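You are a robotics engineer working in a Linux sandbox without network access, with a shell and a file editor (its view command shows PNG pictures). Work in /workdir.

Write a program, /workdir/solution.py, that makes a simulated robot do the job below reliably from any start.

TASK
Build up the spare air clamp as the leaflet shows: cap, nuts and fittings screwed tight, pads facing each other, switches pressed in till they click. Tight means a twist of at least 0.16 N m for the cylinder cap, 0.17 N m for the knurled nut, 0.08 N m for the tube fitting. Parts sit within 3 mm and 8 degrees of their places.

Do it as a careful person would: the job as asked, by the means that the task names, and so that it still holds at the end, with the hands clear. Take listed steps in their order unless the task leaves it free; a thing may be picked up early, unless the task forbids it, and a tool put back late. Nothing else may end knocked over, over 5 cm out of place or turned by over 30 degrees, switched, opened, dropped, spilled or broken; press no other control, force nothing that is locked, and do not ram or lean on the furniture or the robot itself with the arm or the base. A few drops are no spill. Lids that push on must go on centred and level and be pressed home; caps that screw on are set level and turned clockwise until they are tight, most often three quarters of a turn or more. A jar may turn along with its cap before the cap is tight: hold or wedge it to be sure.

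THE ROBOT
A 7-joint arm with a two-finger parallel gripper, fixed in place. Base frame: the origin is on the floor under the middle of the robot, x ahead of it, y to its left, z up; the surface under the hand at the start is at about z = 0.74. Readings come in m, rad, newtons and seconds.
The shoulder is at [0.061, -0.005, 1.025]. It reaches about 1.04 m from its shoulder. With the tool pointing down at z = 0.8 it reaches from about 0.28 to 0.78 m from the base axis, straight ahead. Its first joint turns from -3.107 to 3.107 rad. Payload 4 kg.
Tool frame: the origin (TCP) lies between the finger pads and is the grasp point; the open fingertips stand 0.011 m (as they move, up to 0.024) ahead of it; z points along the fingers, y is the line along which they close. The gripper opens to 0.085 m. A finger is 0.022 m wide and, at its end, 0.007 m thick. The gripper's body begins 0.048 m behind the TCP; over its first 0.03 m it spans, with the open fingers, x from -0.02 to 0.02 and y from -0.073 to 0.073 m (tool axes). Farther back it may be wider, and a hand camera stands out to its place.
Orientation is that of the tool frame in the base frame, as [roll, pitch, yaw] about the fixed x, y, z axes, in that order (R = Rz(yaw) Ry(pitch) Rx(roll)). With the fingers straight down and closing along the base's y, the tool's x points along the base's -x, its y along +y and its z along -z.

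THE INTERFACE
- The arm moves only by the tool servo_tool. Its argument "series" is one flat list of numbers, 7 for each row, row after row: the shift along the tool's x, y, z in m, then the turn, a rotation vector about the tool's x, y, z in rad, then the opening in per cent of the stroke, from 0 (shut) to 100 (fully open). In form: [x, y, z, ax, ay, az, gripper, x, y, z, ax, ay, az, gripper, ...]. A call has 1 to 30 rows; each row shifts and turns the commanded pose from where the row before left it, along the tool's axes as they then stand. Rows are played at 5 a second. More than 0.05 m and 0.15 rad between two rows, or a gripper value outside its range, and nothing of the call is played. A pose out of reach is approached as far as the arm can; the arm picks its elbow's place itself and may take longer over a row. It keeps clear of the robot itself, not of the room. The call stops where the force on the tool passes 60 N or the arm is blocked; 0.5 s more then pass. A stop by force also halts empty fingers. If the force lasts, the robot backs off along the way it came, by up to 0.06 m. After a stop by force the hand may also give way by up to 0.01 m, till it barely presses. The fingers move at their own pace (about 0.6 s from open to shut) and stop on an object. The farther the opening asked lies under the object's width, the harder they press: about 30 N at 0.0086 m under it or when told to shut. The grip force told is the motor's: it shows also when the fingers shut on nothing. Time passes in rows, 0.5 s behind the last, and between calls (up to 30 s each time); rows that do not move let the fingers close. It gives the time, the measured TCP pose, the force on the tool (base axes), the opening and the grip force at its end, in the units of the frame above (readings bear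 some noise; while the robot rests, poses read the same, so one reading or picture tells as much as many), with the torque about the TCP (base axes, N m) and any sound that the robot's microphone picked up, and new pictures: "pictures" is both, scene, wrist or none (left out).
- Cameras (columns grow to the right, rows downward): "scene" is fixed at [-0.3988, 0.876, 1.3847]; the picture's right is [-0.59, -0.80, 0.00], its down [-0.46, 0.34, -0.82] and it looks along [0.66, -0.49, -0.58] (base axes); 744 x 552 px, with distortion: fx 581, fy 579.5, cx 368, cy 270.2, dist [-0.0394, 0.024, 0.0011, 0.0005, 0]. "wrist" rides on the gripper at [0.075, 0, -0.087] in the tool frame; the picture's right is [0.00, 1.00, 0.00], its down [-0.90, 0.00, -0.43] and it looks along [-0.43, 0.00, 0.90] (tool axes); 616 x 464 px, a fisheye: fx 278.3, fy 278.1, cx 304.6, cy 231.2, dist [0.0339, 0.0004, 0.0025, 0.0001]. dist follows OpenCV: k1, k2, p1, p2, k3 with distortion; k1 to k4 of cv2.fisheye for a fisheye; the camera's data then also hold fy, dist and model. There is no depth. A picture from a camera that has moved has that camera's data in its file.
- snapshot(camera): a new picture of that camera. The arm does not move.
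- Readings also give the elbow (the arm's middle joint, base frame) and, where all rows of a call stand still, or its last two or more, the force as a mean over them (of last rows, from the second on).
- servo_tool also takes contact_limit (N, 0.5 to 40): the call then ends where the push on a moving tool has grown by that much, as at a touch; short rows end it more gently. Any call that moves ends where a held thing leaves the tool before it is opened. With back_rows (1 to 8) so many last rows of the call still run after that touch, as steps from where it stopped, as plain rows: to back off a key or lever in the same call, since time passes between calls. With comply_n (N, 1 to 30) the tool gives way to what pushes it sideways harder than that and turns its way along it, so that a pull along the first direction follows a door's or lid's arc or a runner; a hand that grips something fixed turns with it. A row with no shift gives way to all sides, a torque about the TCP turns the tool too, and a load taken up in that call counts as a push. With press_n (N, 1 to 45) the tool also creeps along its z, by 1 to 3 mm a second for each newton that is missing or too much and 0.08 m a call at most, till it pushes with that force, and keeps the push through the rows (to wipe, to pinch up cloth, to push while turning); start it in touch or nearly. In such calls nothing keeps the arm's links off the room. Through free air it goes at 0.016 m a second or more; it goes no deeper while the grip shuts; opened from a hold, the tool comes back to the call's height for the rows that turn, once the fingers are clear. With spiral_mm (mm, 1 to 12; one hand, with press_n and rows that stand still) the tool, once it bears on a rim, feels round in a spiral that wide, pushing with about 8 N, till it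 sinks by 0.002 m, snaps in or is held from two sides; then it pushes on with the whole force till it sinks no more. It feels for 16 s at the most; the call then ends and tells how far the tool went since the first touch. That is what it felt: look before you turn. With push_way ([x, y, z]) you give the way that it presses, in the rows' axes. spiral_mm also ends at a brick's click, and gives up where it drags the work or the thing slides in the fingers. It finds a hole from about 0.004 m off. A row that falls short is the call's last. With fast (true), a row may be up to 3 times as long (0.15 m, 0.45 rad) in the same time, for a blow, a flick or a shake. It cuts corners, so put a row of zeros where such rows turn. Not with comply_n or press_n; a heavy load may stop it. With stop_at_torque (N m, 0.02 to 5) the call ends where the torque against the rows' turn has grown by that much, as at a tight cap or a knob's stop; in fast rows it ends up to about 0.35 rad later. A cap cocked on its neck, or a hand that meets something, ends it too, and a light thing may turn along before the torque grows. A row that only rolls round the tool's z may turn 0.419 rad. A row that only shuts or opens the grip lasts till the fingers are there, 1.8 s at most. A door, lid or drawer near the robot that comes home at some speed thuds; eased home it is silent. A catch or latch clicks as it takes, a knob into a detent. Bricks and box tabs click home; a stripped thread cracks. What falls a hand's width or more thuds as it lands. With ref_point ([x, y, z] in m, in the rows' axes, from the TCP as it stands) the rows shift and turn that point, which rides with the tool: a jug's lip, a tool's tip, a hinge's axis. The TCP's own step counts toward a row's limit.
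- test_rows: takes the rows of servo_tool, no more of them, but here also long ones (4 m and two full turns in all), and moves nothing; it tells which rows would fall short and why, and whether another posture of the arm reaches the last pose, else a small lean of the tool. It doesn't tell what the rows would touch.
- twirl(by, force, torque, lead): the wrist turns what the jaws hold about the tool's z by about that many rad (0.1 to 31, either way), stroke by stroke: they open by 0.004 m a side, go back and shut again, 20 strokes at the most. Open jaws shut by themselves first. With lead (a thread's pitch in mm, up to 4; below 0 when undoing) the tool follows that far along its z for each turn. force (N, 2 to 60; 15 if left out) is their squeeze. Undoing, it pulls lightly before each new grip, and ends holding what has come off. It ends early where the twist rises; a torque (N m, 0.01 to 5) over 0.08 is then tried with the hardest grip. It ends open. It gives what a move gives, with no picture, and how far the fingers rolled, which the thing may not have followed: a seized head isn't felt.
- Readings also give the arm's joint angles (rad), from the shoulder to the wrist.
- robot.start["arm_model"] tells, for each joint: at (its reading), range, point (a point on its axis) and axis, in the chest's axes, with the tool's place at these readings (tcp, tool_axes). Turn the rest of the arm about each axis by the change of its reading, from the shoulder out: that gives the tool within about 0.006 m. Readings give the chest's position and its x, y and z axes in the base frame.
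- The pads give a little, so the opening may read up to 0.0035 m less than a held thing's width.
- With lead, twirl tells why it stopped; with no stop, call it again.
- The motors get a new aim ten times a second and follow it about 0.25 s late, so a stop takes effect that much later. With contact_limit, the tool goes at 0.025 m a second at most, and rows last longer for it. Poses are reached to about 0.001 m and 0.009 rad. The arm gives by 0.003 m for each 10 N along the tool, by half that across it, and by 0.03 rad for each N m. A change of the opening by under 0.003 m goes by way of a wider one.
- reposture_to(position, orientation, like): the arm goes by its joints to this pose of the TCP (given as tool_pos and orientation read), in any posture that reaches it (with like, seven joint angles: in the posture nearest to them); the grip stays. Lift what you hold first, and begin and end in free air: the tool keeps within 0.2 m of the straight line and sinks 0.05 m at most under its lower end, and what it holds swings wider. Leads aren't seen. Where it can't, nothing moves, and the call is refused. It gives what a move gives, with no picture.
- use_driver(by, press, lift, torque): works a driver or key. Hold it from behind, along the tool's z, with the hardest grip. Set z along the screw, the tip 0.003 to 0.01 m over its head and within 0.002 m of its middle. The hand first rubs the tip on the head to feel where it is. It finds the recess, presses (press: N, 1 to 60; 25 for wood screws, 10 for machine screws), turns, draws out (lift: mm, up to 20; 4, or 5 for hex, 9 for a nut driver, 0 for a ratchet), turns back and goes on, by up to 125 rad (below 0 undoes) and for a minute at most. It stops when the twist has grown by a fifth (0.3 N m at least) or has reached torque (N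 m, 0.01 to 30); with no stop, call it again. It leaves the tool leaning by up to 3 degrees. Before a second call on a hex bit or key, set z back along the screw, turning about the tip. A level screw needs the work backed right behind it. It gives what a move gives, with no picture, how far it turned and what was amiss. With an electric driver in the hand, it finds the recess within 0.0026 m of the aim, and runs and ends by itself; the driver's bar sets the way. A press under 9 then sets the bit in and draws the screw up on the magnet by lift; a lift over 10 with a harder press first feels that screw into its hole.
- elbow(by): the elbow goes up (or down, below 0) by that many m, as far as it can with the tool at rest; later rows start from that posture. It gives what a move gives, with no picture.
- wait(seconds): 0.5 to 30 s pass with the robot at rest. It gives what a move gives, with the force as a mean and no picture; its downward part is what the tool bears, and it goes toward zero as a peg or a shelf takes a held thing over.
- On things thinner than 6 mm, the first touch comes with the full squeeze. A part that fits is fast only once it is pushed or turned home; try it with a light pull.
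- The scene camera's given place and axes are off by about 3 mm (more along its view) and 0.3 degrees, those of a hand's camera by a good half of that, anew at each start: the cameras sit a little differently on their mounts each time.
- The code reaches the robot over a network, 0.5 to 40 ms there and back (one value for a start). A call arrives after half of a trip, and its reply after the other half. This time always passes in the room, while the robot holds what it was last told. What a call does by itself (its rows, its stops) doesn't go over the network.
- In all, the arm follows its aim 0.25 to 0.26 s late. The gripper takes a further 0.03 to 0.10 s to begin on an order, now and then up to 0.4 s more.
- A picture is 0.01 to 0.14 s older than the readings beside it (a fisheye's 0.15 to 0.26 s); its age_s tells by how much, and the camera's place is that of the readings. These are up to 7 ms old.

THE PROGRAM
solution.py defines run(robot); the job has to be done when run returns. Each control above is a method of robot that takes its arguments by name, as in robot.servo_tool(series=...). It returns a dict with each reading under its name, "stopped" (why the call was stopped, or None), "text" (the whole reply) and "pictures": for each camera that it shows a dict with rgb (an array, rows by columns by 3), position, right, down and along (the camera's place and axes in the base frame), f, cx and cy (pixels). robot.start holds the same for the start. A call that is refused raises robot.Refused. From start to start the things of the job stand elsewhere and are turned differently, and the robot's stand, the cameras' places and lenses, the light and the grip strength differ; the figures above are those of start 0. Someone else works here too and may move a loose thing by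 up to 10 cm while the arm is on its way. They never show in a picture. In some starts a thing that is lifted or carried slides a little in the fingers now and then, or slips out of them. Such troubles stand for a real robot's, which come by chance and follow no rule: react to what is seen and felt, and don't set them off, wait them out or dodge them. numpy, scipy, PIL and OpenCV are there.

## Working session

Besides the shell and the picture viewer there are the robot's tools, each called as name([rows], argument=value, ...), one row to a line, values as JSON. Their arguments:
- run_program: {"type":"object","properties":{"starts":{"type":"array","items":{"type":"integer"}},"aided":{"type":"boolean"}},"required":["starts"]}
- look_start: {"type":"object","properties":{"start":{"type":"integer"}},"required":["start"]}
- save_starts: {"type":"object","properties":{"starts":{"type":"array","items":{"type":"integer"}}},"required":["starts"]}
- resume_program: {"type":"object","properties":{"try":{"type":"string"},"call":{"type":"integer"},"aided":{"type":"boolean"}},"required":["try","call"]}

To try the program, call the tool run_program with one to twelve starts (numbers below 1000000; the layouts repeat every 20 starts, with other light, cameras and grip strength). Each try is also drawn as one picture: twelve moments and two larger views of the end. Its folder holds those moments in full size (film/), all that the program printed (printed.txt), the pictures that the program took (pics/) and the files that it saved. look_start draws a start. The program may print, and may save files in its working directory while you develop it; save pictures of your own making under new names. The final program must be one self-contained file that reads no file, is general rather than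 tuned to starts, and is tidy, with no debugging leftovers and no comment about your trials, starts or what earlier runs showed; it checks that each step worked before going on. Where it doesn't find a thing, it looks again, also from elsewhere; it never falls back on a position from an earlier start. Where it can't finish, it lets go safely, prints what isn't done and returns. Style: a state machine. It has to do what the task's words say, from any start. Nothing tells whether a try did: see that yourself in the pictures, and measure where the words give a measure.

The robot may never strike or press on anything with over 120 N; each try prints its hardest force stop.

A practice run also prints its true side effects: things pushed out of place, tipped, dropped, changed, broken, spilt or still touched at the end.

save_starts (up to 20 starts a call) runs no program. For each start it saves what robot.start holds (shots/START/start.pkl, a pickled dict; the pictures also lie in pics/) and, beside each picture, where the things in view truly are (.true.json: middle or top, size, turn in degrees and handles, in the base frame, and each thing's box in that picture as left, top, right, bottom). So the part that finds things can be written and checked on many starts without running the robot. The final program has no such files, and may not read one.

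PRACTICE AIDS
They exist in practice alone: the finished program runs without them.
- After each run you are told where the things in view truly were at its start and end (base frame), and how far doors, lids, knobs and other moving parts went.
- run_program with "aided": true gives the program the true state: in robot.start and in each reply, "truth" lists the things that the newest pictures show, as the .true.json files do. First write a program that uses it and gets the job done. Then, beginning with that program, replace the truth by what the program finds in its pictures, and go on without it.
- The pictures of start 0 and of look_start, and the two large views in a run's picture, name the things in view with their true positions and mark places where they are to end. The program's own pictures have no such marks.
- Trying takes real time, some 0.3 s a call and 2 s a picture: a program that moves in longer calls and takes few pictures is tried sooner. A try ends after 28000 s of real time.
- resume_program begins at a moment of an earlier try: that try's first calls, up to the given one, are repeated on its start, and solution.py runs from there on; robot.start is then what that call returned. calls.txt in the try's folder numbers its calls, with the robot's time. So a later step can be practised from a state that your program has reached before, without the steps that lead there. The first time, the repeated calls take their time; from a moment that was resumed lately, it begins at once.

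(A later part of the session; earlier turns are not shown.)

```bash
cd /workdir; cat src/p0_core.py src/p1_things.py
```

```text
"""Builds up the spare air clamp: finds the parts with the cameras and fits them in the leaflet's order."""
from collections import Counter
from copy import copy
from dataclasses import dataclass, replace
from enum import Enum, auto
from functools import lru_cache
from itertools import islice, product

import cv2
import numpy as np
from scipy.spatial.transform import Rotation

cv2.setNumThreads(1)
MM = 1e-3
DEG = np.pi / 180
AHEAD, LEFT, UP = np.eye(3)
TABLE = 0.74


# ---------------------------------------------------------------- poses

def turn(vector):
    return cv2.Rodrigues(np.asarray(vector, float))[0]


def turn_of(matrix):
    return Rotation.from_matrix(matrix).as_rotvec()


def swing(a, b):
    """The shortest turn that takes direction a to direction b."""
    axis = np.cross(a, b)
    sine = np.linalg.norm(axis)
    return (axis / sine if sine > 1e-9 else LEFT) * np.arctan2(sine, np.dot(a, b))


def pose(position=(0, 0, 0), axes=None):
    T = np.eye(4)
    T[:3, 3] = position
    if axes is not None:
        T[:3, :3] = axes
    return T


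def flat(x, y, z, yaw=0.0):
    return pose((x, y, z), turn(UP * yaw))


def inverse(T):
    return pose(-T[:3, :3].T @ T[:3, 3], T[:3, :3].T)


def apply(T, points):
    return np.asarray(points, float) @ T[:3, :3].T + T[:3, 3]


def shifted(T, by):
    return pose(T[:3, 3] + by, T[:3, :3])


def turned(T, vector, about):
    R = turn(vector)
    return pose(about + R @ (T[:3, 3] - about), R @ T[:3, :3])


def yaw_of(T):
    return np.arctan2(T[1, 0], T[0, 0])


def wrap(angle):
    return (angle + np.pi) % (2 * np.pi) - np.pi


def length(v):
    return np.linalg.norm(v, axis=-1)


def unit(v):
    return v / (length(v)[..., None] + 1e-12)


def ramp(value, low, high):
    """-1 up to low, 1 from high on."""
    return np.clip(2 * (value - low) / (high - low) - 1, -1, 1)


# ---------------------------------------------------------------- shapes

class Shape:
    """A rigid thing made of boxes and upright rods, given in mm.

    boxes: (x0, x1, y0, y1, z0, z1, edge radius, colour); rods: (x, y, radius, z0, z1, colour);
    rings (x, y, radius, z, facing) and frames (x0, x1, y0, y1, z, facing) are the rims of holes.
    """

    def __init__(self, boxes=(), rods=(), rings=(), frames=(), step=1.5):
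        self.boxes = np.array([b[:6] for b in boxes], float).reshape(-1, 3, 2) * MM
        self.rods = np.array([r[:5] for r in rods], float).reshape(-1, 5) * MM
        self.boxes.sort(axis=2)
        self.colours = [solid[-1] for solid in (*boxes, *rods)]
        self.step = step * MM
        curves, hulls = [], []
        for box, (*_, bevel, _) in zip(self.boxes, boxes):
            corners = np.stack(np.meshgrid(*box, indexing='ij'), -1).reshape(8, 3)
            hulls.append(corners)
            for a, b in [(corners[i], corners[i | bit]) for i in range(8) for bit in (1, 2, 4) if not i & bit]:
                curves.append(self.line(a, b, outward=np.sign(a - box.mean(1)) * (a == b), bevel=bevel * MM))
        for x, y, radius, z0, z1 in self.rods:
            curves += [self.circle(x, y, radius, z) for z in (z0, z1)]
            hulls.append(np.vstack([self.circle(x, y, radius, z, count=20)[:, :3] for z in (z0, z1)]))
        for *size, facing in rings:
            curves.append(self.circle(*np.array(size) * MM, facing))
        for *size, facing in frames:
            x0, x1, y0, y1, z = np.array(size) * MM
            corners = np.array([(x0, y0, z), (x1, y0, z), (x1, y1, z), (x0, y1, z)])
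            curves += [self.line(corners[i - 1], corners[i], facing) for i in range(4)]
        self.curves = np.vstack(curves)
        self.corners = np.vstack(hulls)
        self.owners = np.concatenate([np.full(len(hull), i) for i, hull in enumerate(hulls)])
        self.centres = np.array([hull.mean(0) for hull in hulls])
        self.wires = np.vstack([self.corners, self.curves[::max(1, round(3 / step)), :3]])
        self.middle = (self.corners.min(0) + self.corners.max(0)) / 2
        self.radius = length(self.corners - self.middle).max()

    def line(self, a, b, facing=0, outward=(0, 0, 0), bevel=0.0):
        """Rows of point, tangent, outward way, edge radius and facing along a straight edge."""
        count = max(1, int(length(b - a) / self.step))
        at = (np.arange(count)[:, None] + 1.0) / (count + 1)
        return np.hstack([a + at * (b - a), np.tile([*unit(b - a), *outward, bevel, facing], (count, 1))])

    def circle(self, x, y, radius, z, facing=0, count=None):
        count = count or max(16, int(2 * np.pi * radius / self.step))
        angle = np.arange(count) * 2 * np.pi / count
        c, s, o = np.cos(angle), np.sin(angle), np.zeros(count)
        return np.stack([x + radius * c, y + radius * s, z + o, -s, c, o, o, o, o, o, facing + o], 1)

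    def outline(self, eye):
        """Points on the edges as seen from eye, their tangents, and how far each can be relied on (0 if hidden)."""
        curves = [self.curves]
        for x, y, radius, z0, z1 in self.rods:
            dx, dy = eye[0] - x, eye[1] - y
            spread = np.arccos(min(1.0, radius / max(np.hypot(dx, dy), 1e-6)))
            for angle in np.arctan2(dy, dx) + np.array([-spread, spread]):
                foot = np.array([x + radius * np.cos(angle), y + radius * np.sin(angle), z0])
                curves.append(self.line(foot, foot + UP * (z1 - z0)))
        points, tangents, outward, bevel, facing = np.hsplit(np.vstack(curves), (3, 6, 9, 10))
        rays = unit(eye - points)
        seen = (facing[:, 0] == 0) | (facing[:, 0] * rays[:, 2] > 0.3)
        seen &= (np.abs((rays * tangents).sum(1)) < 0.95) & ~self.hides(points, eye)
        crease = ((outward * rays) > 0).sum(1, keepdims=True) == 2
        across = unit(np.cross(tangents, rays))
        bulge = np.where(crease, unit(outward), across * np.sign((across * outward).sum(1, keepdims=True)))
        trust = np.where(crease, 1 / (1 + (bevel / (0.6 * MM)) ** 2), 1)[:, 0] * np.where(facing[:, 0], 2, 1)
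        return points + bevel * (bulge - outward), tangents, seen * trust

    def hides(self, points, eye, grow=-0.04 * MM):
        """Which of the points lie behind the shape as seen from eye."""
        way = eye - points + 1e-9
        hidden = np.zeros(len(points), bool)
        for box in self.boxes:
            a, b = (box[:, 0] - grow - points) / way, (box[:, 1] + grow - points) / way
            hidden |= np.maximum(np.minimum(a, b).max(1), 0) < np.minimum(np.maximum(a, b).min(1), 1)
        for x, y, radius, z0, z1 in self.rods:
            off = points[:, :2] - (x, y)
            square = (way[:, :2] ** 2).sum(1)
            mid = -(off * way[:, :2]).sum(1) / square
            half = np.sqrt(np.maximum(mid ** 2 - ((off ** 2).sum(1) - (radius + grow) ** 2) / square, 0))
            a, b = (z0 - grow - points[:, 2]) / way[:, 2], (z1 + grow - points[:, 2]) / way[:, 2]
            enter = np.maximum(np.maximum(np.minimum(a, b), mid - half), 0)
            hidden |= enter < np.minimum(np.minimum(np.maximum(a, b), mid + half), 1)
        return hidden

    def distance(self, points, limit):
        """The least distance of the points from the shape, up to limit."""
        low, high = self.corners.min(0) - limit, self.corners.max(0) + limit
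        points = points[((points > low) & (points < high)).all(1)]
        if len(points) == 0:
            return limit
        gaps = [np.maximum(box[:, 0] - points, points - box[:, 1]) for box in self.boxes]
        gaps += [np.stack([np.hypot(points[:, 0] - x, points[:, 1] - y) - radius,
                           np.maximum(z0 - points[:, 2], points[:, 2] - z1)], 1) for x, y, radius, z0, z1 in self.rods]
        return min(limit, *(length(np.maximum(gap, 0)).min() for gap in gaps))


@dataclass(eq=False)
class Body:
    """A shape at a pose."""
    shape: Shape
    pose: np.ndarray

    @property
    def middle(self):
        return apply(self.pose, self.shape.middle)

    @property
    def bottom(self):
        return apply(self.pose, self.shape.corners)[:, 2].min()

    def gap(self, others, limit=15 * MM):
        """The least distance to the other bodies, up to limit."""
        for other in others:
            if length(self.middle - other.middle) < self.shape.radius + other.shape.radius + limit:
                T = inverse(self.pose) @ other.pose
                limit = self.shape.distance(apply(T, other.shape.wires), limit)
                limit = other.shape.distance(apply(inverse(T), self.shape.wires), max(limit, 1e-6))
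        return limit


# ---------------------------------------------------------------- the things of the job

SIDES = (1, -1)
POSE_DOWN = np.diag([-1.0, 1.0, -1.0])


def fingertip(width):
    """How far the fingertips stand ahead of the TCP at this opening."""
    return np.interp(width / MM, (0, 26, 40, 51, 70, 85), (23.9, 23.7, 22.5, 20.8, 16.3, 10.9)) * MM


@lru_cache(None)
def hand_shape(width_mm):
    half, tip = width_mm / 2, fingertip(width_mm * MM) / MM
    boxes = [(-21, 21, -63 - half / 3.5, 63 + half / 3.5, -110, -48, 0, ''),
             (-20, 20, -49 - half * 0.62, 49 + half * 0.62, -48, tip - 55, 0, ''),
             (62, 100, -16, 16, -128, -77, 0, ''), (25, 78, -54, 54, -185, -125, 0, ''),
             (-62, -30, -22, 22, -130, -85, 0, '')]
    for s in SIDES:
        boxes += [(-11, 11, s * half, s * (half + 7.5), tip - 38, tip, 0, ''),
                  (-11, 11, s * (half + 7.5), s * (half + 15), tip - 38, tip - 6, 0, ''),
                  (-19.5, 19.5, s * half, s * (half + 16), tip - 56, tip - 38, 0, ''),
                  (-14, 14, s * (half + 15), s * (half + 35), tip - 56, tip - 36, 0, '')]
    rods = [(0, 0, 42, z - 55, z, '') for z in range(-80, -330, -55)]
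    return Shape(boxes, rods, step=6)


def hand(tool, width):
    return Body(hand_shape(round(width / MM)), tool)


@dataclass
class Grip:
    """A way to hold a part: the point between the pads, the best way for the tool's y, and the width there.

    edges tells where on the pads the point may lie: 0 is their middle, 1 and -1 are their corners.
    """
    point: tuple
    axis: np.ndarray
    width: float
    edges: tuple = (0, 1, -1)

    def __post_init__(self):
        self.point, self.width = np.array(self.point) * MM, self.width * MM


@dataclass
class Thread:
    turns: float
    lead: float
    tight: float


@dataclass(eq=False)
class Kind:
    """A sort of thing. Lengths are in mm.

    rests: the directions that can face down on the table, the proper one first.
    grips: the first is the one to fit it with. spins: in how many turns about its upright axis it looks the same.
    seats: (x, y, yaw) of its places on the clamp. Its foot first meets the clamp at the height rim,
    slides down to home, give or take slack, and ends at seated. push is the force for sliding it in.
    sure: how well its edges and colours must show for it to count as seen in its place.
    """
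    name: str
    colour: str
    shape: Shape
    rests: tuple = (-UP,)
    grips: tuple = ()
    spins: int = 1
    seats: tuple = ()
    rim: float = 0
    home: float = 0
    slack: float = 0
    seated: float = 0
    push: float = 8
    sure: float = 0.4
    thread: Thread = None

    @property
    def round(self):
        return self.spins > 2

    def resting(self, down, x=0.0, y=0.0, yaw=0.0):
        """Its pose with this direction on the table and its middle over (x, y)."""
        T = pose(axes=turn(UP * yaw) @ turn(swing(down, -UP)))
        middle = apply(T, self.shape.middle)
        return shifted(T, (x - middle[0], y - middle[1], TABLE - Body(self.shape, T).bottom))


CLAMP = Kind('clamp body', 'grey', Shape(
    boxes=[(-81, 54.5, -104, 104, 0, 8, 1, 'grey'), (-30, 30, -91.2, 91.2, 8, 48, 1, 'grey'),
           (-75.3, -30, -50.8, 50.8, 8, 30, 1, 'grey'), (30, 48, -34, 34, 8, 40, 1, 'grey')],
    rods=[(0, 0, 19.1, 48, 56, 'grey')] + [(0, s * 78, 2.85, 48, 70, 'grey') for s in SIDES]
    + [(0, s * 56, 2.4, 48, 59, 'grey') for s in SIDES],
    rings=[(0, 0, 16, 56, 1)] + [(-62.2, s * 32, 5, 30, 1) for s in SIDES],
    frames=[(34.8, 42.8, s * 14, s * 24, 40, 1) for s in SIDES], step=2))
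RACK = Kind('switch rack', 'white', Shape(boxes=[(-14, 14, -80, 80, 0, 12, 0.5, 'white')], step=2), spins=2)
RACK_FLOOR = 3 * MM
LEAFLET = Shape(boxes=[(0, 150, -218, 218, 0, 332, 0, 'white')], step=8)
LEAFLET_LEAN = 36 * DEG

PISTON = Kind(
    'piston', 'brass', Shape(rods=[(0, 0, 15.5, 0, 14, 'brass'), (0, 0, 6, 14, 50, 'steel')], step=1),
    rests=(-UP, AHEAD, unit(AHEAD + 0.264 * UP)), grips=(Grip((0, 0, 40), LEFT, 12), Grip((0, 0, 9), LEFT, 30.5)),
    spins=24, seats=((0, 0, 0),), rim=56, home=26, slack=8, seated=26, sure=0.05)
SPRING = Kind(
    'spring', 'wire', Shape(rods=[(0, 0, 8.8, 0, 15, 'wire')], rings=[(0, 0, 7.1, 15, 1)], step=1),
    rests=(-UP, AHEAD), grips=(Grip((0, 0, 11), LEFT, 17.5),),
    spins=24, seats=((0, 0, 0),), rim=76, home=57, slack=3, seated=40, push=4, sure=0.78)
CAP = Kind(
    'cylinder cap', 'blue', Shape(rods=[(0, 0, 23, 0, 14, 'blue')], rings=[(0, 0, 6.55, 14, 1), (0, 0, 19.3, 0, -1)], step=1),
    rests=(-UP, UP, AHEAD), grips=(Grip((0, 0, 10), LEFT, 45.5),),
    spins=24, seats=((0, 0, 0),), rim=68, home=52.5, slack=2, seated=48, push=10, thread=Thread(3, 1.5, 0.16))
JAW = Kind(
    'jaw', 'grey', Shape(boxes=[(-28, 28, -20, 20, 0, 8, 0.5, 'grey'), (-28.3, -17.3, -13, 13, 8, 22, 0.4, 'grey'),
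                        (-21.2, -17.3, -13, 13, 22, 54, 0.4, 'grey')]
                 + [(-28.3, -21.2, s * 8.85, s * 13, 22, 54, 0.3, 'grey') for s in SIDES]
                 + [(-28.3, -25.7, s * 4.6, s * 8.85, 22, 54, 0.3, 'grey') for s in SIDES],
                 rings=[(x, 0, r, z, facing) for x, r in ((16, 3.5), (-6, 3)) for z, facing in ((8, 1), (0, -1))],
                 step=1),
    rests=(-UP, LEFT, -LEFT, -AHEAD, unit(AHEAD + UP)),
    grips=(Grip((-22.8, 0, 40), -LEFT, 26), Grip((-22.8, 0, 40), AHEAD, 11)),
    seats=((0, 62, 90), (0, -62, -90)), rim=70, home=48, slack=5, seated=48, push=4, sure=0.8)
NUT = Kind(
    'knurled nut', 'brass', Shape(rods=[(0, 0, 11.9, 0, 14, 'brass')], rings=[(0, 0, 3.2, 14, 1), (0, 0, 3.2, 0, -1)], step=1),
    rests=(-UP, AHEAD), grips=(Grip((0, 0, 10), LEFT, 23.5),),
    spins=24, seats=((0, 78, 0), (0, -78, 0)), rim=70, home=62, slack=3, seated=56, push=6, thread=Thread(6, 1.0, 0.17))
PAD = Kind(
    'grip pad', 'brass', Shape(boxes=[(1, 6, -20, 20, 0, 38, 0.3, 'brass'), (-2.35, 1, -4, 4, 0, 30, 0.1, 'brass'),
                             (-6, -2.35, -7.8, 7.8, 0, 30, 0.2, 'brass')], step=1),
    rests=(-UP, AHEAD, -AHEAD, LEFT, -LEFT, UP),
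    grips=(Grip((3.5, 0, 26), LEFT, 40), Grip((0, 0, 22), AHEAD, 12)),
    seats=((0, 34.4, -90), (0, -34.4, 90)), rim=102, home=70, slack=6, seated=70, sure=0.3)
FITTING = Kind(
    'tube fitting', 'blue', Shape(rods=[(0, 0, 4.5, 0, 7, 'brass'), (0, 0, 8.2, 7, 24.3, 'steel'),
                                (0, 0, 7.2, 24.3, 30, 'blue')], rings=[(0, 0, 3, 30, 1)], step=1),
    rests=(-UP, AHEAD, UP), grips=(Grip((0, 0, 18), LEFT, 16.8),),
    spins=24, seats=((-62.2, 32, 0), (-62.2, -32, 0)), rim=30, home=26, slack=1.8, seated=23, push=6, sure=0.6,
    thread=Thread(3, 1.0, 0.08))
SWITCH = Kind(
    'reed switch', 'black', Shape(boxes=[(-3.4, 3.4, -4.45, 4.45, 0, 32.2, 0.2, 'black'),
                                (-2.15, 2.15, -3.2, 3.2, 32.2, 33, 0, 'red')], step=1),
    rests=(-UP, AHEAD, LEFT), grips=(Grip((0, 0, 28.5), -LEFT, 9, (-1,)), Grip((0, 0, 24), AHEAD, 7)),
    spins=2, seats=((38.8, 19, 0), (38.8, -19, 0)), rim=40, home=26, slack=1, seated=26, sure=0.25)
PARTS = (PISTON, SPRING, CAP, JAW, NUT, PAD, FITTING, SWITCH)


@dataclass(eq=False)
class Thing(Body):
    kind: Kind = None
    score: float = 0.0

    @classmethod
    def of(cls, kind, T, score=0.0):
        return cls(kind.shape, T, kind, score)

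    @property
    def down(self):
        return -self.pose[2, :3]

    @property
    def upright(self):
        return self.pose[2, 2] > 0.99
```

```bash
cd /workdir; cat src/p2_view.py src/p3_find.py
```

```text
# ---------------------------------------------------------------- pictures

def place_of(picture):
    axes = np.stack([picture['right'], picture['down'], picture['along']], 1)
    return pose(picture['position'], Rotation.from_matrix(axes).as_matrix())


class View:
    """A picture with its camera's pose (place). The hand, if it is in the picture, is left out."""

    def __init__(self, picture, place, own_hand=None):
        self.rgb = np.asarray(picture['rgb'], np.float32)
        self.place = place
        self.focal = np.array([picture['f'], picture.get('fy', picture['f'])])
        self.centre = np.array([picture['cx'], picture['cy']])
        self.dist = np.asarray(picture.get('dist', np.zeros(5)), float)
        self.fisheye = picture.get('model') == 'fisheye'
        self.usable = np.zeros(self.rgb.shape[:2], np.uint8)
        self.usable[3:-3, 3:-3] = 1
        if self.fisheye:
            rows, columns = np.indices(self.usable.shape)
            self.usable[np.hypot(columns - self.centre[0], rows - self.centre[1]) > 1.08 * self.focal[0]] = 0
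        if own_hand:
            self.leave_out(own_hand)

    @property
    def eye(self):
        return self.place[:3, 3]

    def corrected(self, mount):
        view = copy(self)
        view.place = self.place @ mount
        return view

    def leave_out(self, body):
        """Marks the pixels that the boxes of the body cover."""
        covered = np.zeros_like(self.usable)
        for box in body.shape.boxes:
            points = np.stack(np.meshgrid(*np.linspace(box[:, 0], box[:, 1], 4).T), -1).reshape(-1, 3)
            local = apply(inverse(self.place) @ body.pose, points)
            if local[:, 2].min() > 0 and box[0, 0] < 0 < box[0, 1]:
                cv2.fillConvexPoly(covered, cv2.convexHull(np.round(self.lens(local)).astype(np.int32)), 1)
        self.usable[cv2.dilate(covered, np.ones((3, 3), np.uint8)) > 0] = 0

    def lens(self, local):
        x, y, z = local[..., 0], local[..., 1], local[..., 2]
        k = self.dist
        if self.fisheye:
            r = np.hypot(x, y) + 1e-12
            t = np.arctan2(r, z)
            t2 = t * t
            scale = t * (1 + t2 * (k[0] + t2 * (k[1] + t2 * (k[2] + t2 * k[3])))) / r
            return np.stack([x * scale, y * scale], -1) * self.focal + self.centre
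        z = np.maximum(z, 1e-3)
        x, y = np.clip(x / z, -2, 2), np.clip(y / z, -2, 2)
        r2 = np.minimum(x * x + y * y, 2.0)
        scale = 1 + r2 * (k[0] + r2 * (k[1] + r2 * k[4]))
        return np.stack([x * scale + 2 * k[2] * x * y + k[3] * (r2 + 2 * x * x),
                         y * scale + 2 * k[3] * x * y + k[2] * (r2 + 2 * y * y)], -1) * self.focal + self.centre

    def project(self, points):
        return self.lens((points - self.eye) @ self.place[:3, :3])

    def sample(self, image, pixels):
        pixels = pixels.astype(np.float32)
        return cv2.remap(image, pixels[..., 0], pixels[..., 1], cv2.INTER_LINEAR)

    def shows(self, points):
        return self.sample(self.usable, self.project(points)[None])[0] > 0

    def edges(self, pixels, normals, reach):
        """For each pixel, how far along its normal the nearest clear edge lies, and that edge's strength."""
        steps = np.arange(-np.ceil(reach * 2) - 3, np.ceil(reach * 2) + 4) / 2
        line = pixels[:, None] + steps[None, :, None] * normals[:, None]
        side = normals[:, None, ::-1] * (1, -1)
        profile = sum(self.sample(self.rgb, line + k * side) for k in (-0.9, 0, 0.9)) / 3
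        profile = (profile[:, :-2] + 2 * profile[:, 1:-1] + profile[:, 2:]) / 4
        slope = length(profile[:, 2:] - profile[:, :-2])
        before, here, after = slope[:, :-2], slope[:, 1:-1], slope[:, 2:]
        peak = (here >= before) & (here > after)
        best = np.argmax(peak * np.sqrt(here) * np.exp(-0.5 * (steps[3:-3] / (0.7 * reach)) ** 2), 1)
        before, here, after, peak = (a[np.arange(len(best)), best] for a in (before, here, after, peak))
        fine = 0.25 * (before - after) / np.minimum(before - 2 * here + after, -1e-6)
        return steps[3:-3][best] + np.clip(fine, -0.25, 0.25), here * peak

    def match(self, shape, T, reach, cover):
        """Pairs the shape's visible edges with the picture's: points, normals, places along these, weights."""
        if not self.shows(apply(T, shape.corners)).any():
            return None
        points, tangents, trust = shape.outline(apply(inverse(T), self.eye))
        world = apply(T, points)
        keep = (trust > 0) & self.shows(world)
        ray = unit(apply(T, shape.middle) - self.eye)
        for other in cover:
            if length(np.cross(other.middle - self.eye, ray)) < shape.radius + other.shape.radius:
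                back = inverse(other.pose)
                keep[keep] = ~other.shape.hides(apply(back, world[keep]), apply(back, self.eye))
        if keep.sum() < 8:
            return None
        pixels = self.project(world[keep])
        normals = unit(self.project(world[keep] + 1e-4 * tangents[keep] @ T[:3, :3].T) - pixels)[:, ::-1] * (1, -1)
        offset, strength = self.edges(pixels, normals, reach)
        weight = np.clip((strength - 3) / 12, 0, 1) * trust[keep]
        return points[keep], normals, (pixels * normals).sum(1) + offset, weight, trust[keep]


def adjust(views, shape, model, spread, reaches, cover=()):
    """Fits the numbers q of model(q) -> (pose of the shape, correction of the camera) to the edges in the views.

    spread tells how far each number is expected from 0, reaches how far edges are sought in each round, in pixels.
    Returns q and the share of the edges that were found.
    """
    spread = np.asarray(spread, float)
    q = np.zeros(len(spread))

    def misses(numbers, pairs):
        T, mount = model(numbers)
        return np.concatenate([places - (view.lens(apply(inverse(view.place @ mount) @ T, points)) * normals).sum(1)
                               for view, (points, normals, places, _, _) in pairs])

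    for reach in reaches:
        T, mount = model(q)
        pairs = [(view, view.corrected(mount).match(shape, T, reach, cover)) for view in views]
        pairs = [pair for pair in pairs if pair[1]]
        if not pairs:
            return q, 0.0
        miss = misses(q, pairs)
        slopes = np.stack([(miss - misses(q + nudge, pairs)) / 1e-5 for nudge in 1e-5 * np.eye(len(q))], 1)
        weight, trust = (np.concatenate([match[i] for _, match in pairs]) for i in (3, 4))
        change = np.zeros(len(q))
        for _ in range(4):
            w = weight / (1 + ((miss - slopes @ change) / (0.3 * reach)) ** 2) ** 2
            change = np.linalg.solve(slopes.T * w @ slopes + np.diag(spread ** -2.0),
                                     slopes.T @ (w * miss) - q / spread ** 2)
        q += change
    return q, float(weight @ (np.abs(miss - slopes @ change) < 0.7) / trust.sum())


def settle(views, thing, cover=(), reaches=(4, 3, 2, 1.5, 1.2)):
    """The thing, shifted and turned on its support to where its edges are seen, scored by the share found."""
    def model(q):
        return shifted(turned(thing.pose, UP * q[2], thing.middle), (q[0], q[1], 0)), pose()

    spin = 1e-6 if thing.kind.round and abs(thing.down[2]) > 0.99 else 0.1
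    q, share = adjust(views, thing.shape, model, (5 * MM, 5 * MM, spin), reaches, cover)
    return Thing.of(thing.kind, model(q)[0], share)


def polish(views, thing, cover):
    """Settles the thing anew from poses nearby, unless nearly all of its edges are found already."""
    nudges = [flat(*(2.5 * MM * way)) for way in (AHEAD, -AHEAD, LEFT, -LEFT)]
    starts = [nudge @ thing.pose for nudge in nudges]
    if not (thing.kind.round and thing.upright):
        starts += [turned(thing.pose, UP * s * 2.5 * MM / thing.shape.radius, thing.middle) for s in SIDES]
    for T in starts:
        if thing.score > 0.7:
            break
        thing = max(thing, settle(views, Thing.of(thing.kind, T), cover, (2.5, 2, 1.5, 1.2)), key=lambda fit: fit.score)
    return thing


def in_sight(view, thing, cover):
    """Whether most of the thing is in the picture and not hidden."""
    points = apply(thing.pose, thing.shape.corners)
    seen = view.shows(points)
    for other in cover:
        back = inverse(other.pose)
        seen &= ~other.shape.hides(apply(back, points), apply(back, view.eye))
    return seen.mean() > 0.7


def locate_load(view, tool, load, cover):
    """The held thing, in the tool's frame, shifted along the pads to where its edges are seen."""
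    def model(q):
        return tool @ shifted(load.pose, AHEAD * q[0]), pose()

    q, share = adjust([view], load.shape, model, (1 * MM,), (3, 2, 1.5, 1.2), cover)
    return Thing.of(load.kind, inverse(tool) @ model(q)[0], share) if share > 0.15 else load


def locate_on_seat(view, thing, cover):
    """The thing, moved mainly up or down to where its edges are seen."""
    def model(q):
        return shifted(thing.pose, q), pose()

    spread = np.array((0.7, 0.7, 0.3) if thing.kind in (PISTON, SPRING) else (0.1, 0.1, 5)) * MM
    q, share = adjust([view], thing.shape, model, spread, (3, 2, 1.5, 1.2), cover)
    return Thing.of(thing.kind, model(q)[0], share)


# ---------------------------------------------------------------- finding things

NEUTRAL = np.array([0.13, 0.09], np.float32)
HUES = {'brass': (-76 * DEG, 0.38), 'blue': (126 * DEG, 0.26), 'red': (-4 * DEG, 0.3)}
SEEDS = (('white', 10, 12, 0.35), ('grey', 10, 15, 0.4), ('brass', 7, 15, 0.2), ('blue', 4, 22, 0.1),
         ('black', 4, 22, 0.2), ('wire', 5, 8, 0.25))  # colour, size and height of a patch in mm, least evidence
DULL = ('grey', 'white', 'black', 'steel', 'wire')


def tint_of(rgb):
    log = np.log(rgb + 8)
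    return log[..., (0, 2)] - log[..., 1:2]


def mat_tint(view):
    """The greenest of the tints that are common in the picture."""
    tints = tint_of(cv2.GaussianBlur(view.rgb, (0, 0), 1))[(view.usable > 0) & (view.rgb[..., 1] > 50)]
    counts = cv2.GaussianBlur(np.histogram2d(*tints.T, bins=100, range=[(-0.5, 0.5)] * 2)[0], (0, 0), 1.5)
    return ((min(peaks(counts, 7, 0.1 * counts.max()), key=sum)[::-1] + 0.5) / 100 - 0.5).astype(np.float32)


class Plan:
    """A view laid out on the table around a point, with maps from -1 to 1 of the evidence for each colour."""

    def __init__(self, view, centre, half, cell):
        self.view, self.cell = view, cell
        self.origin = np.asarray(centre[:2]) - half
        size = int(2 * half / cell)
        rows, columns = np.indices((size, size), np.float32)
        pixels = view.project(np.dstack([self.place(np.dstack([columns, rows])), np.full(rows.shape, TABLE)]))
        rgb = view.sample(view.rgb, pixels)
        self.known = view.sample(view.usable, pixels) > 0
        tint = tint_of(cv2.GaussianBlur(rgb, (0, 0), 0.6)) - mat_tint(view)
        light = np.log(rgb[..., 1] + 8)
        plain = ((length(tint) < 0.06) & self.known).astype(np.float32)
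        box, usual = (int(0.1 / cell),) * 2, (light * plain).sum() / (plain.sum() + 1e-6)
        light -= (cv2.blur(light * plain, box) + 0.01 * usual) / (cv2.blur(plain, box) + 0.01)
        hue = tint - NEUTRAL
        strength, angle = length(hue), np.arctan2(hue[..., 1], hue[..., 0])
        maps = {name: ramp(strength * (np.abs(wrap(angle - at)) < 0.6), 0.45 * full, full)
                for name, (at, full) in HUES.items()}
        dull = -np.maximum.reduce(list(maps.values()))
        glare = (light > 0.2) & (tint[..., 0] > 0.07)
        maps['brass'] = np.maximum(maps['brass'], glare - 1.0)
        pale = ramp(tint @ NEUTRAL / (NEUTRAL @ NEUTRAL), 0.25, 0.7)
        other = np.maximum(pale, ramp(-light, 0.35, 0.7))
        rough = np.sqrt(cv2.GaussianBlur((light - cv2.GaussianBlur(light, (0, 0), 1.5)) ** 2, (0, 0), 1.5))
        maps['grey'] = np.minimum(other, dull)
        maps['white'] = np.minimum(pale, ramp(light, -0.5, -0.05))
        maps['black'] = np.minimum(ramp(-light, 0.35, 0.8), dull)
        maps['steel'] = 0.4 * np.maximum(other, 0)
        filled = cv2.morphologyEx(maps['grey'], cv2.MORPH_CLOSE, np.ones((round(7 * MM / cell),) * 2))
        maps['wire'] = np.minimum(ramp(rough, 0.01, 0.04), np.maximum(filled, 0))
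        self.maps = {name: np.where(self.known, value, 0).astype(np.float32) for name, value in maps.items()}
        self.mat = self.known & (other < 0) & (dull > 0) & (length(tint) < 0.12)

    def place(self, cells):
        return self.origin + cells * self.cell

    def cells(self, points):
        """Where points in space show on the plan."""
        eye = self.view.eye
        stretch = (eye[2] - TABLE) / np.maximum(eye[2] - points[..., 2:], 5 * MM)
        return (eye[:2] + (points[..., :2] - eye[:2]) * stretch - self.origin) / self.cell

    def paint(self, body, size, corner=(0, 0), fine=1):
        """The body's solids, numbered from 1, on a piece of the plan that begins at the cell corner."""
        canvas = np.zeros(np.multiply(size, fine), np.uint8)
        points = apply(body.pose, body.shape.corners)
        outlines = np.round(8 * (fine * (self.cells(points) - corner) + fine // 2)).astype(np.int32)
        for i in np.argsort(-length(apply(body.pose, body.shape.centres) - self.view.eye)):
            cv2.fillConvexPoly(canvas, cv2.convexHull(outlines[body.shape.owners == i]), int(i + 1), shift=3)
        return canvas[fine // 2::fine, fine // 2::fine]

    def shadow(self, body, grow=0.0):
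        kernel = np.ones((2 * round(grow / self.cell) + 1,) * 2, np.uint8)
        return cv2.dilate(self.paint(body, self.known.shape), kernel) > 0

    def explain(self, body):
        """Takes the body's own colours out of the evidence; others may stand in front of it or behind."""
        near, under = np.nonzero(self.shadow(body, 2.5 * MM)), np.nonzero(self.shadow(body))
        for name, evidence in self.maps.items():
            evidence[under] = np.maximum(evidence[under], 0)
            if name in (*body.shape.colours, *DULL) and not (name == 'black' and body.shape is RACK.shape):
                evidence[near] = np.minimum(evidence[near], 0)

    def blot(self, region):
        self.known &= ~region
        for evidence in self.maps.values():
            evidence[region] = 0

    def confine(self, outline):
        """Leaves out what lies beyond the outline, but for the bright tops of things that stand at its edge."""
        inside, behind = np.zeros((2, *self.known.shape), np.uint8)
        for region, height, margin in ((inside, 0, 3), (behind, 30 * MM, 9)):
            corners = self.cells(np.column_stack([outline, np.full(len(outline), TABLE + height)]))
            region[:] = cv2.erode(cv2.fillConvexPoly(region, np.round(corners).astype(np.int32), 1), np.ones((margin,) * 2))
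        self.blot((inside | behind) == 0)
        for name in DULL:
            self.maps[name][inside == 0] = 0

    def hottest(self, colour, size, height, mask):
        """The strongest patch of the colour within the mask: its evidence, and its place if it is at that height."""
        evidence = np.maximum(self.maps[colour], 0) * mask
        _, heat, _, at = cv2.minMaxLoc(cv2.GaussianBlur(evidence, (0, 0), size / self.cell))
        ray = self.view.eye - (*self.place(np.array(at)), TABLE)
        return heat, self.view.eye - ray * (1 - height / ray[2])

    def support(self, body, slack):
        """The evidence for the body at each shift of up to slack cells, and how much there could be."""
        corners = self.cells(apply(body.pose, body.shape.corners))
        low, high = np.floor(corners.min(0)).astype(int) - 1, np.ceil(corners.max(0)).astype(int) + 2
        total = np.zeros((2 * slack + 1,) * 2, np.float32)
        window = np.s_[low[1] - slack:high[1] + slack, low[0] - slack:high[0] + slack]
        if (low < slack).any() or (high > len(self.known) - slack).any() or not self.known[window].any():
            return total, 0
        solids = self.paint(body, (high - low)[::-1], low, 3)
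        known = self.known[low[1]:high[1], low[0]:high[0]]
        most = 0
        for colour in set(body.shape.colours):
            stencil = np.array([0] + [own == colour for own in body.shape.colours], np.float32)[solids]
            total += cv2.matchTemplate(self.maps[colour][window], stencil, cv2.TM_CCORR)
            most += stencil[known].sum() * (0.3 if colour == 'steel' else 1)
        return total, most


def slide(plans, thing, slack):
    """The thing, shifted by up to slack to where the plans hold the most evidence for it, and scored by that."""
    cell = plans[0].cell
    slack = round(slack / cell)
    _, score, _, at = cv2.minMaxLoc(sum(plan.support(thing, slack)[0] for plan in plans))
    return Thing.of(thing.kind, shifted(thing.pose, (*(np.array(at) - slack) * cell, 0)), score)


def backing(plans, thing):
    """The evidence for the thing where it is, and the most that there could be, both in square mm."""
    supports = [plan.support(thing, 0) for plan in plans]
    area = (plans[0].cell / MM) ** 2
    return area * sum(total.item() for total, _ in supports), area * sum(most for _, most in supports)


def peaks(image, apart, least):
    """The (column, row) of the local maxima over least, the highest first."""
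    found = np.argwhere((image == cv2.dilate(image, np.ones((apart, apart)))) & (image > least))
    return found[np.argsort(-image[tuple(found.T)])][:, ::-1]


def find_clamp(view):
    """The clamp body, which is the large grey thing with the mat all round it, or None."""
    plan = Plan(view, (0, 0), 1.1, 4 * MM)
    grey, mat = plan.maps['grey'], plan.mat.astype(np.float32)
    island = cv2.blur(grey, (33, 33)) + 2 * cv2.blur(mat, (91, 91))
    island[cv2.blur(grey, (33, 33)) < 0.6] = 0
    found = []
    for spot in plan.place(peaks(island, 31, 1.2)[:3]):
        guesses = [slide([plan], Thing.of(CLAMP, CLAMP.resting(-UP, *spot, yaw)), 60 * MM)
                   for yaw in np.arange(0, 360, 10) * DEG]
        found += [settle([view], guess, reaches=(8, 6, 5, 4, 3, 2, 1.5))
                  for guess in sorted(guesses, key=lambda guess: -guess.score)[:8]]
    return max((clamp for clamp in found if clamp.score > 0.3), key=lambda clamp: clamp.score, default=None)


def calibrate(views, clamp):
    """The clamp's pose and the correction of the hand camera's place, both from the clamp's edges in the views."""
    def model(q):
        return clamp.pose @ flat(q[0], q[1], 0, q[2]), pose(q[3:6], turn(q[6:]))

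    guesses = [Thing.of(CLAMP, clamp.pose @ flat(x, y, 0)) for x, y in product(np.linspace(-10, 10, 5) * MM, repeat=2)]
    clamp = max((settle(views[-1:], guess, reaches=(4, 3, 2)) for guess in guesses), key=lambda found: found.score)
    spread = (10 * MM, 10 * MM, 0.05) + (2 * MM,) * 3 + (0.004,) * 3
    q, share = adjust(views, CLAMP.shape, model, spread, (8, 6, 5, 4, 3, 2, 1.5, 1.2, 1.2))
    T, mount = model(q)
    return Thing.of(CLAMP, T, share), mount


def find_leaflet(plans, clamp):
    """The leaflet, from the straight line at which the mat ends behind the clamp, or None."""
    mat = np.any([plan.mat for plan in plans], 0).astype(np.float32)
    ahead, aside = np.meshgrid(np.arange(60, 320, 2) * MM, np.arange(-440, 440, 4) * MM)
    best, leaflet = 0.5, None
    for yaw in np.arange(-12, 13) * DEG:
        frame = clamp.pose @ flat(0, 0, 0, yaw)
        cells = plans[0].cells(apply(frame, np.dstack([ahead, aside, 0 * ahead]))).astype(np.float32)
        strip = cv2.blur(cv2.remap(mat, cells, None, cv2.INTER_LINEAR), (3, 1))
        ends = cv2.blur(np.roll(strip, 2, 1) - np.roll(strip, -2, 1), (1, 105)) - ahead
        _, score, _, (column, row) = cv2.minMaxLoc(ends[:, :-4])
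        if score > best:
            foot = pose((ahead[row, column] - 2 * MM, aside[row, column], 0), turn(LEFT * LEAFLET_LEAN))
            best, leaflet = score, Body(LEAFLET, frame @ foot)
    return leaflet


def guesses_at(plans, kind, spot, floor, rests):
    """For each of these ways to rest, the most likely poses of the kind near the spot."""
    plans = sorted(plans, key=lambda plan: length(plan.view.eye[:2] - spot) - plan.view.shows(np.array([(*spot, TABLE)]))[0])[:2]
    guesses = []
    for down in rests:
        arc = 2 * np.pi / (kind.spins if abs(down[2]) > 0.99 else 1)
        tries = [slide(plans, Thing.of(kind, shifted(kind.resting(down, *spot, yaw), UP * floor)), 24 * MM)
                 for yaw in np.arange(0, arc, min(20 * DEG, 10 * MM / kind.shape.radius))]
        scores = np.array([guess.score for guess in tries])
        tops = (scores >= np.roll(scores, 1)) & (scores >= np.roll(scores, -1)) & (scores > 0.7 * scores.max())
        guesses += [slide(plans, tries[i], 0.7 * kind.shape.radius) for i in np.flatnonzero(tops & (scores > 0))]
    return guesses


def likeness(plans, thing):
    """The share of its outline that has the right colours, and the area of that in square mm."""
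    evidence, most = backing(plans, thing)
    return evidence / max(most, 0.3 * (thing.shape.radius / MM) ** 2), evidence


def right_way_round(view, pad, cover):
    """The pad as it is or turned front to back, whichever accounts for more of its colour in the view."""
    other = settle([view], Thing.of(PAD, pad.pose @ flat(7 * MM, 0, 0, np.pi)), cover, (2.5, 2, 1.5, 1.2))
    plans = [Plan(view, pad.middle, 0.1, 1 * MM)]
    return max(pad, other, key=lambda one: backing(plans, one)[0])


def identify(plans, kinds, spot, known):
    """What stands at the spot, or None. Other ways to rest are tried unless it is plainly upright."""
    views = [plan.view for plan in plans]
    racks = [body for body in known if body.shape is RACK.shape]
    floor = RACK_FLOOR * (SWITCH in kinds and Body(SWITCH.shape, flat(*spot, TABLE)).gap(racks) < 12 * MM)
    fits = []
    for ways in (np.s_[:1], np.s_[1:]):
        rated = [(guess, *likeness(plans, guess))
                 for kind in kinds for guess in guesses_at(plans, kind, spot, floor, kind.rests[ways])]
        most = max([area for _, _, area in rated] + [area for _, _, area in fits], default=0)
        settled = [settle(views, guess, known) for guess, share, area in rated if share > 0.15 and area > 0.6 * most]
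        fits += [(fit, *likeness(plans, fit)) for fit in settled]
        best = max(fits, key=lambda fit: fit[0].score + 0.15 * fit[0].upright + 0.5 * fit[2] / most, default=None)
        if best and best[0].score > 0.6 and best[1] > 0.5:
            break
    if best is None or best[1] < 0.15:
        return None
    thing = best[0]
    if floor and thing.upright:
        thing = settle(views, Thing.of(SWITCH, flat(*thing.pose[:3, 3], yaw_of(racks[0].pose))), known)
    thing = polish(views, thing, known)
    return thing if thing.score > 0.3 else None


def find_things(plans, wanted, known):
    """Things of the wanted kinds among the known bodies, each kind as often as it is listed at the most."""
    found, cell = [], plans[0].cell
    for colour, size, height, least in SEEDS:
        kinds = [kind for kind in (RACK, *PARTS) if kind.colour == colour]
        fresh = [np.ones(plan.known.shape, np.uint8) for plan in plans]
        for _ in range(14):
            sure = [thing.kind for thing in found if thing.score > 0.55]
            if all(sure.count(kind) >= wanted.count(kind) for kind in kinds):
                break
            heat, seed = max((plan.hottest(colour, size * MM, height * MM, mask) for plan, mask in zip(plans, fresh)),
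                             key=lambda spot: spot[0])
            if heat < least:
                break
            for plan, mask in zip(plans, fresh):
                cv2.circle(mask, np.round(plan.cells(seed)).astype(int).tolist(), round((size + 8) * MM / cell), 0, -1)
            thing = identify(plans, kinds, seed[:2], [*known, *found])
            if thing:
                found.append(thing)
                for plan in plans:
                    plan.explain(thing)
    found.sort(key=lambda thing: -thing.score)
    return [thing for kind in dict.fromkeys(wanted)
            for thing in [thing for thing in found if thing.kind is kind][:wanted.count(kind)]]


def lay_out(views, centre, half, cell, mat, leaflet, known):
    """Plans of the views with all left out that lies off the mat, on the leaflet or on a known body."""
    plans = [Plan(view, centre, half, cell) for view in views]
    for plan in plans:
        plan.confine(mat)
        if leaflet:
            plan.blot(plan.shadow(leaflet, 3 * MM))
        for body in known:
            plan.explain(body)
    return plans


def mat_outline(plans, clamp, wide):
    """The corners of the green mat that the things stand on, as far as it lies within wide of the clamp's sides."""
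    mat = cv2.morphologyEx(np.any([plan.mat for plan in plans], 0).astype(np.uint8), cv2.MORPH_OPEN, np.ones((5, 5)))
    contours, _ = cv2.findContours(mat, cv2.RETR_EXTERNAL, cv2.CHAIN_APPROX_SIMPLE)
    outline = plans[0].place(cv2.convexHull(max(contours, key=cv2.contourArea))[:, 0])
    band = apply(clamp.pose, [(-1, -wide, 0), (1, -wide, 0), (1, wide, 0), (-1, wide, 0)])[:, :2]
    return cv2.intersectConvexConvex(np.float32(outline / MM), np.float32(band / MM))[1][:, 0] * MM
```

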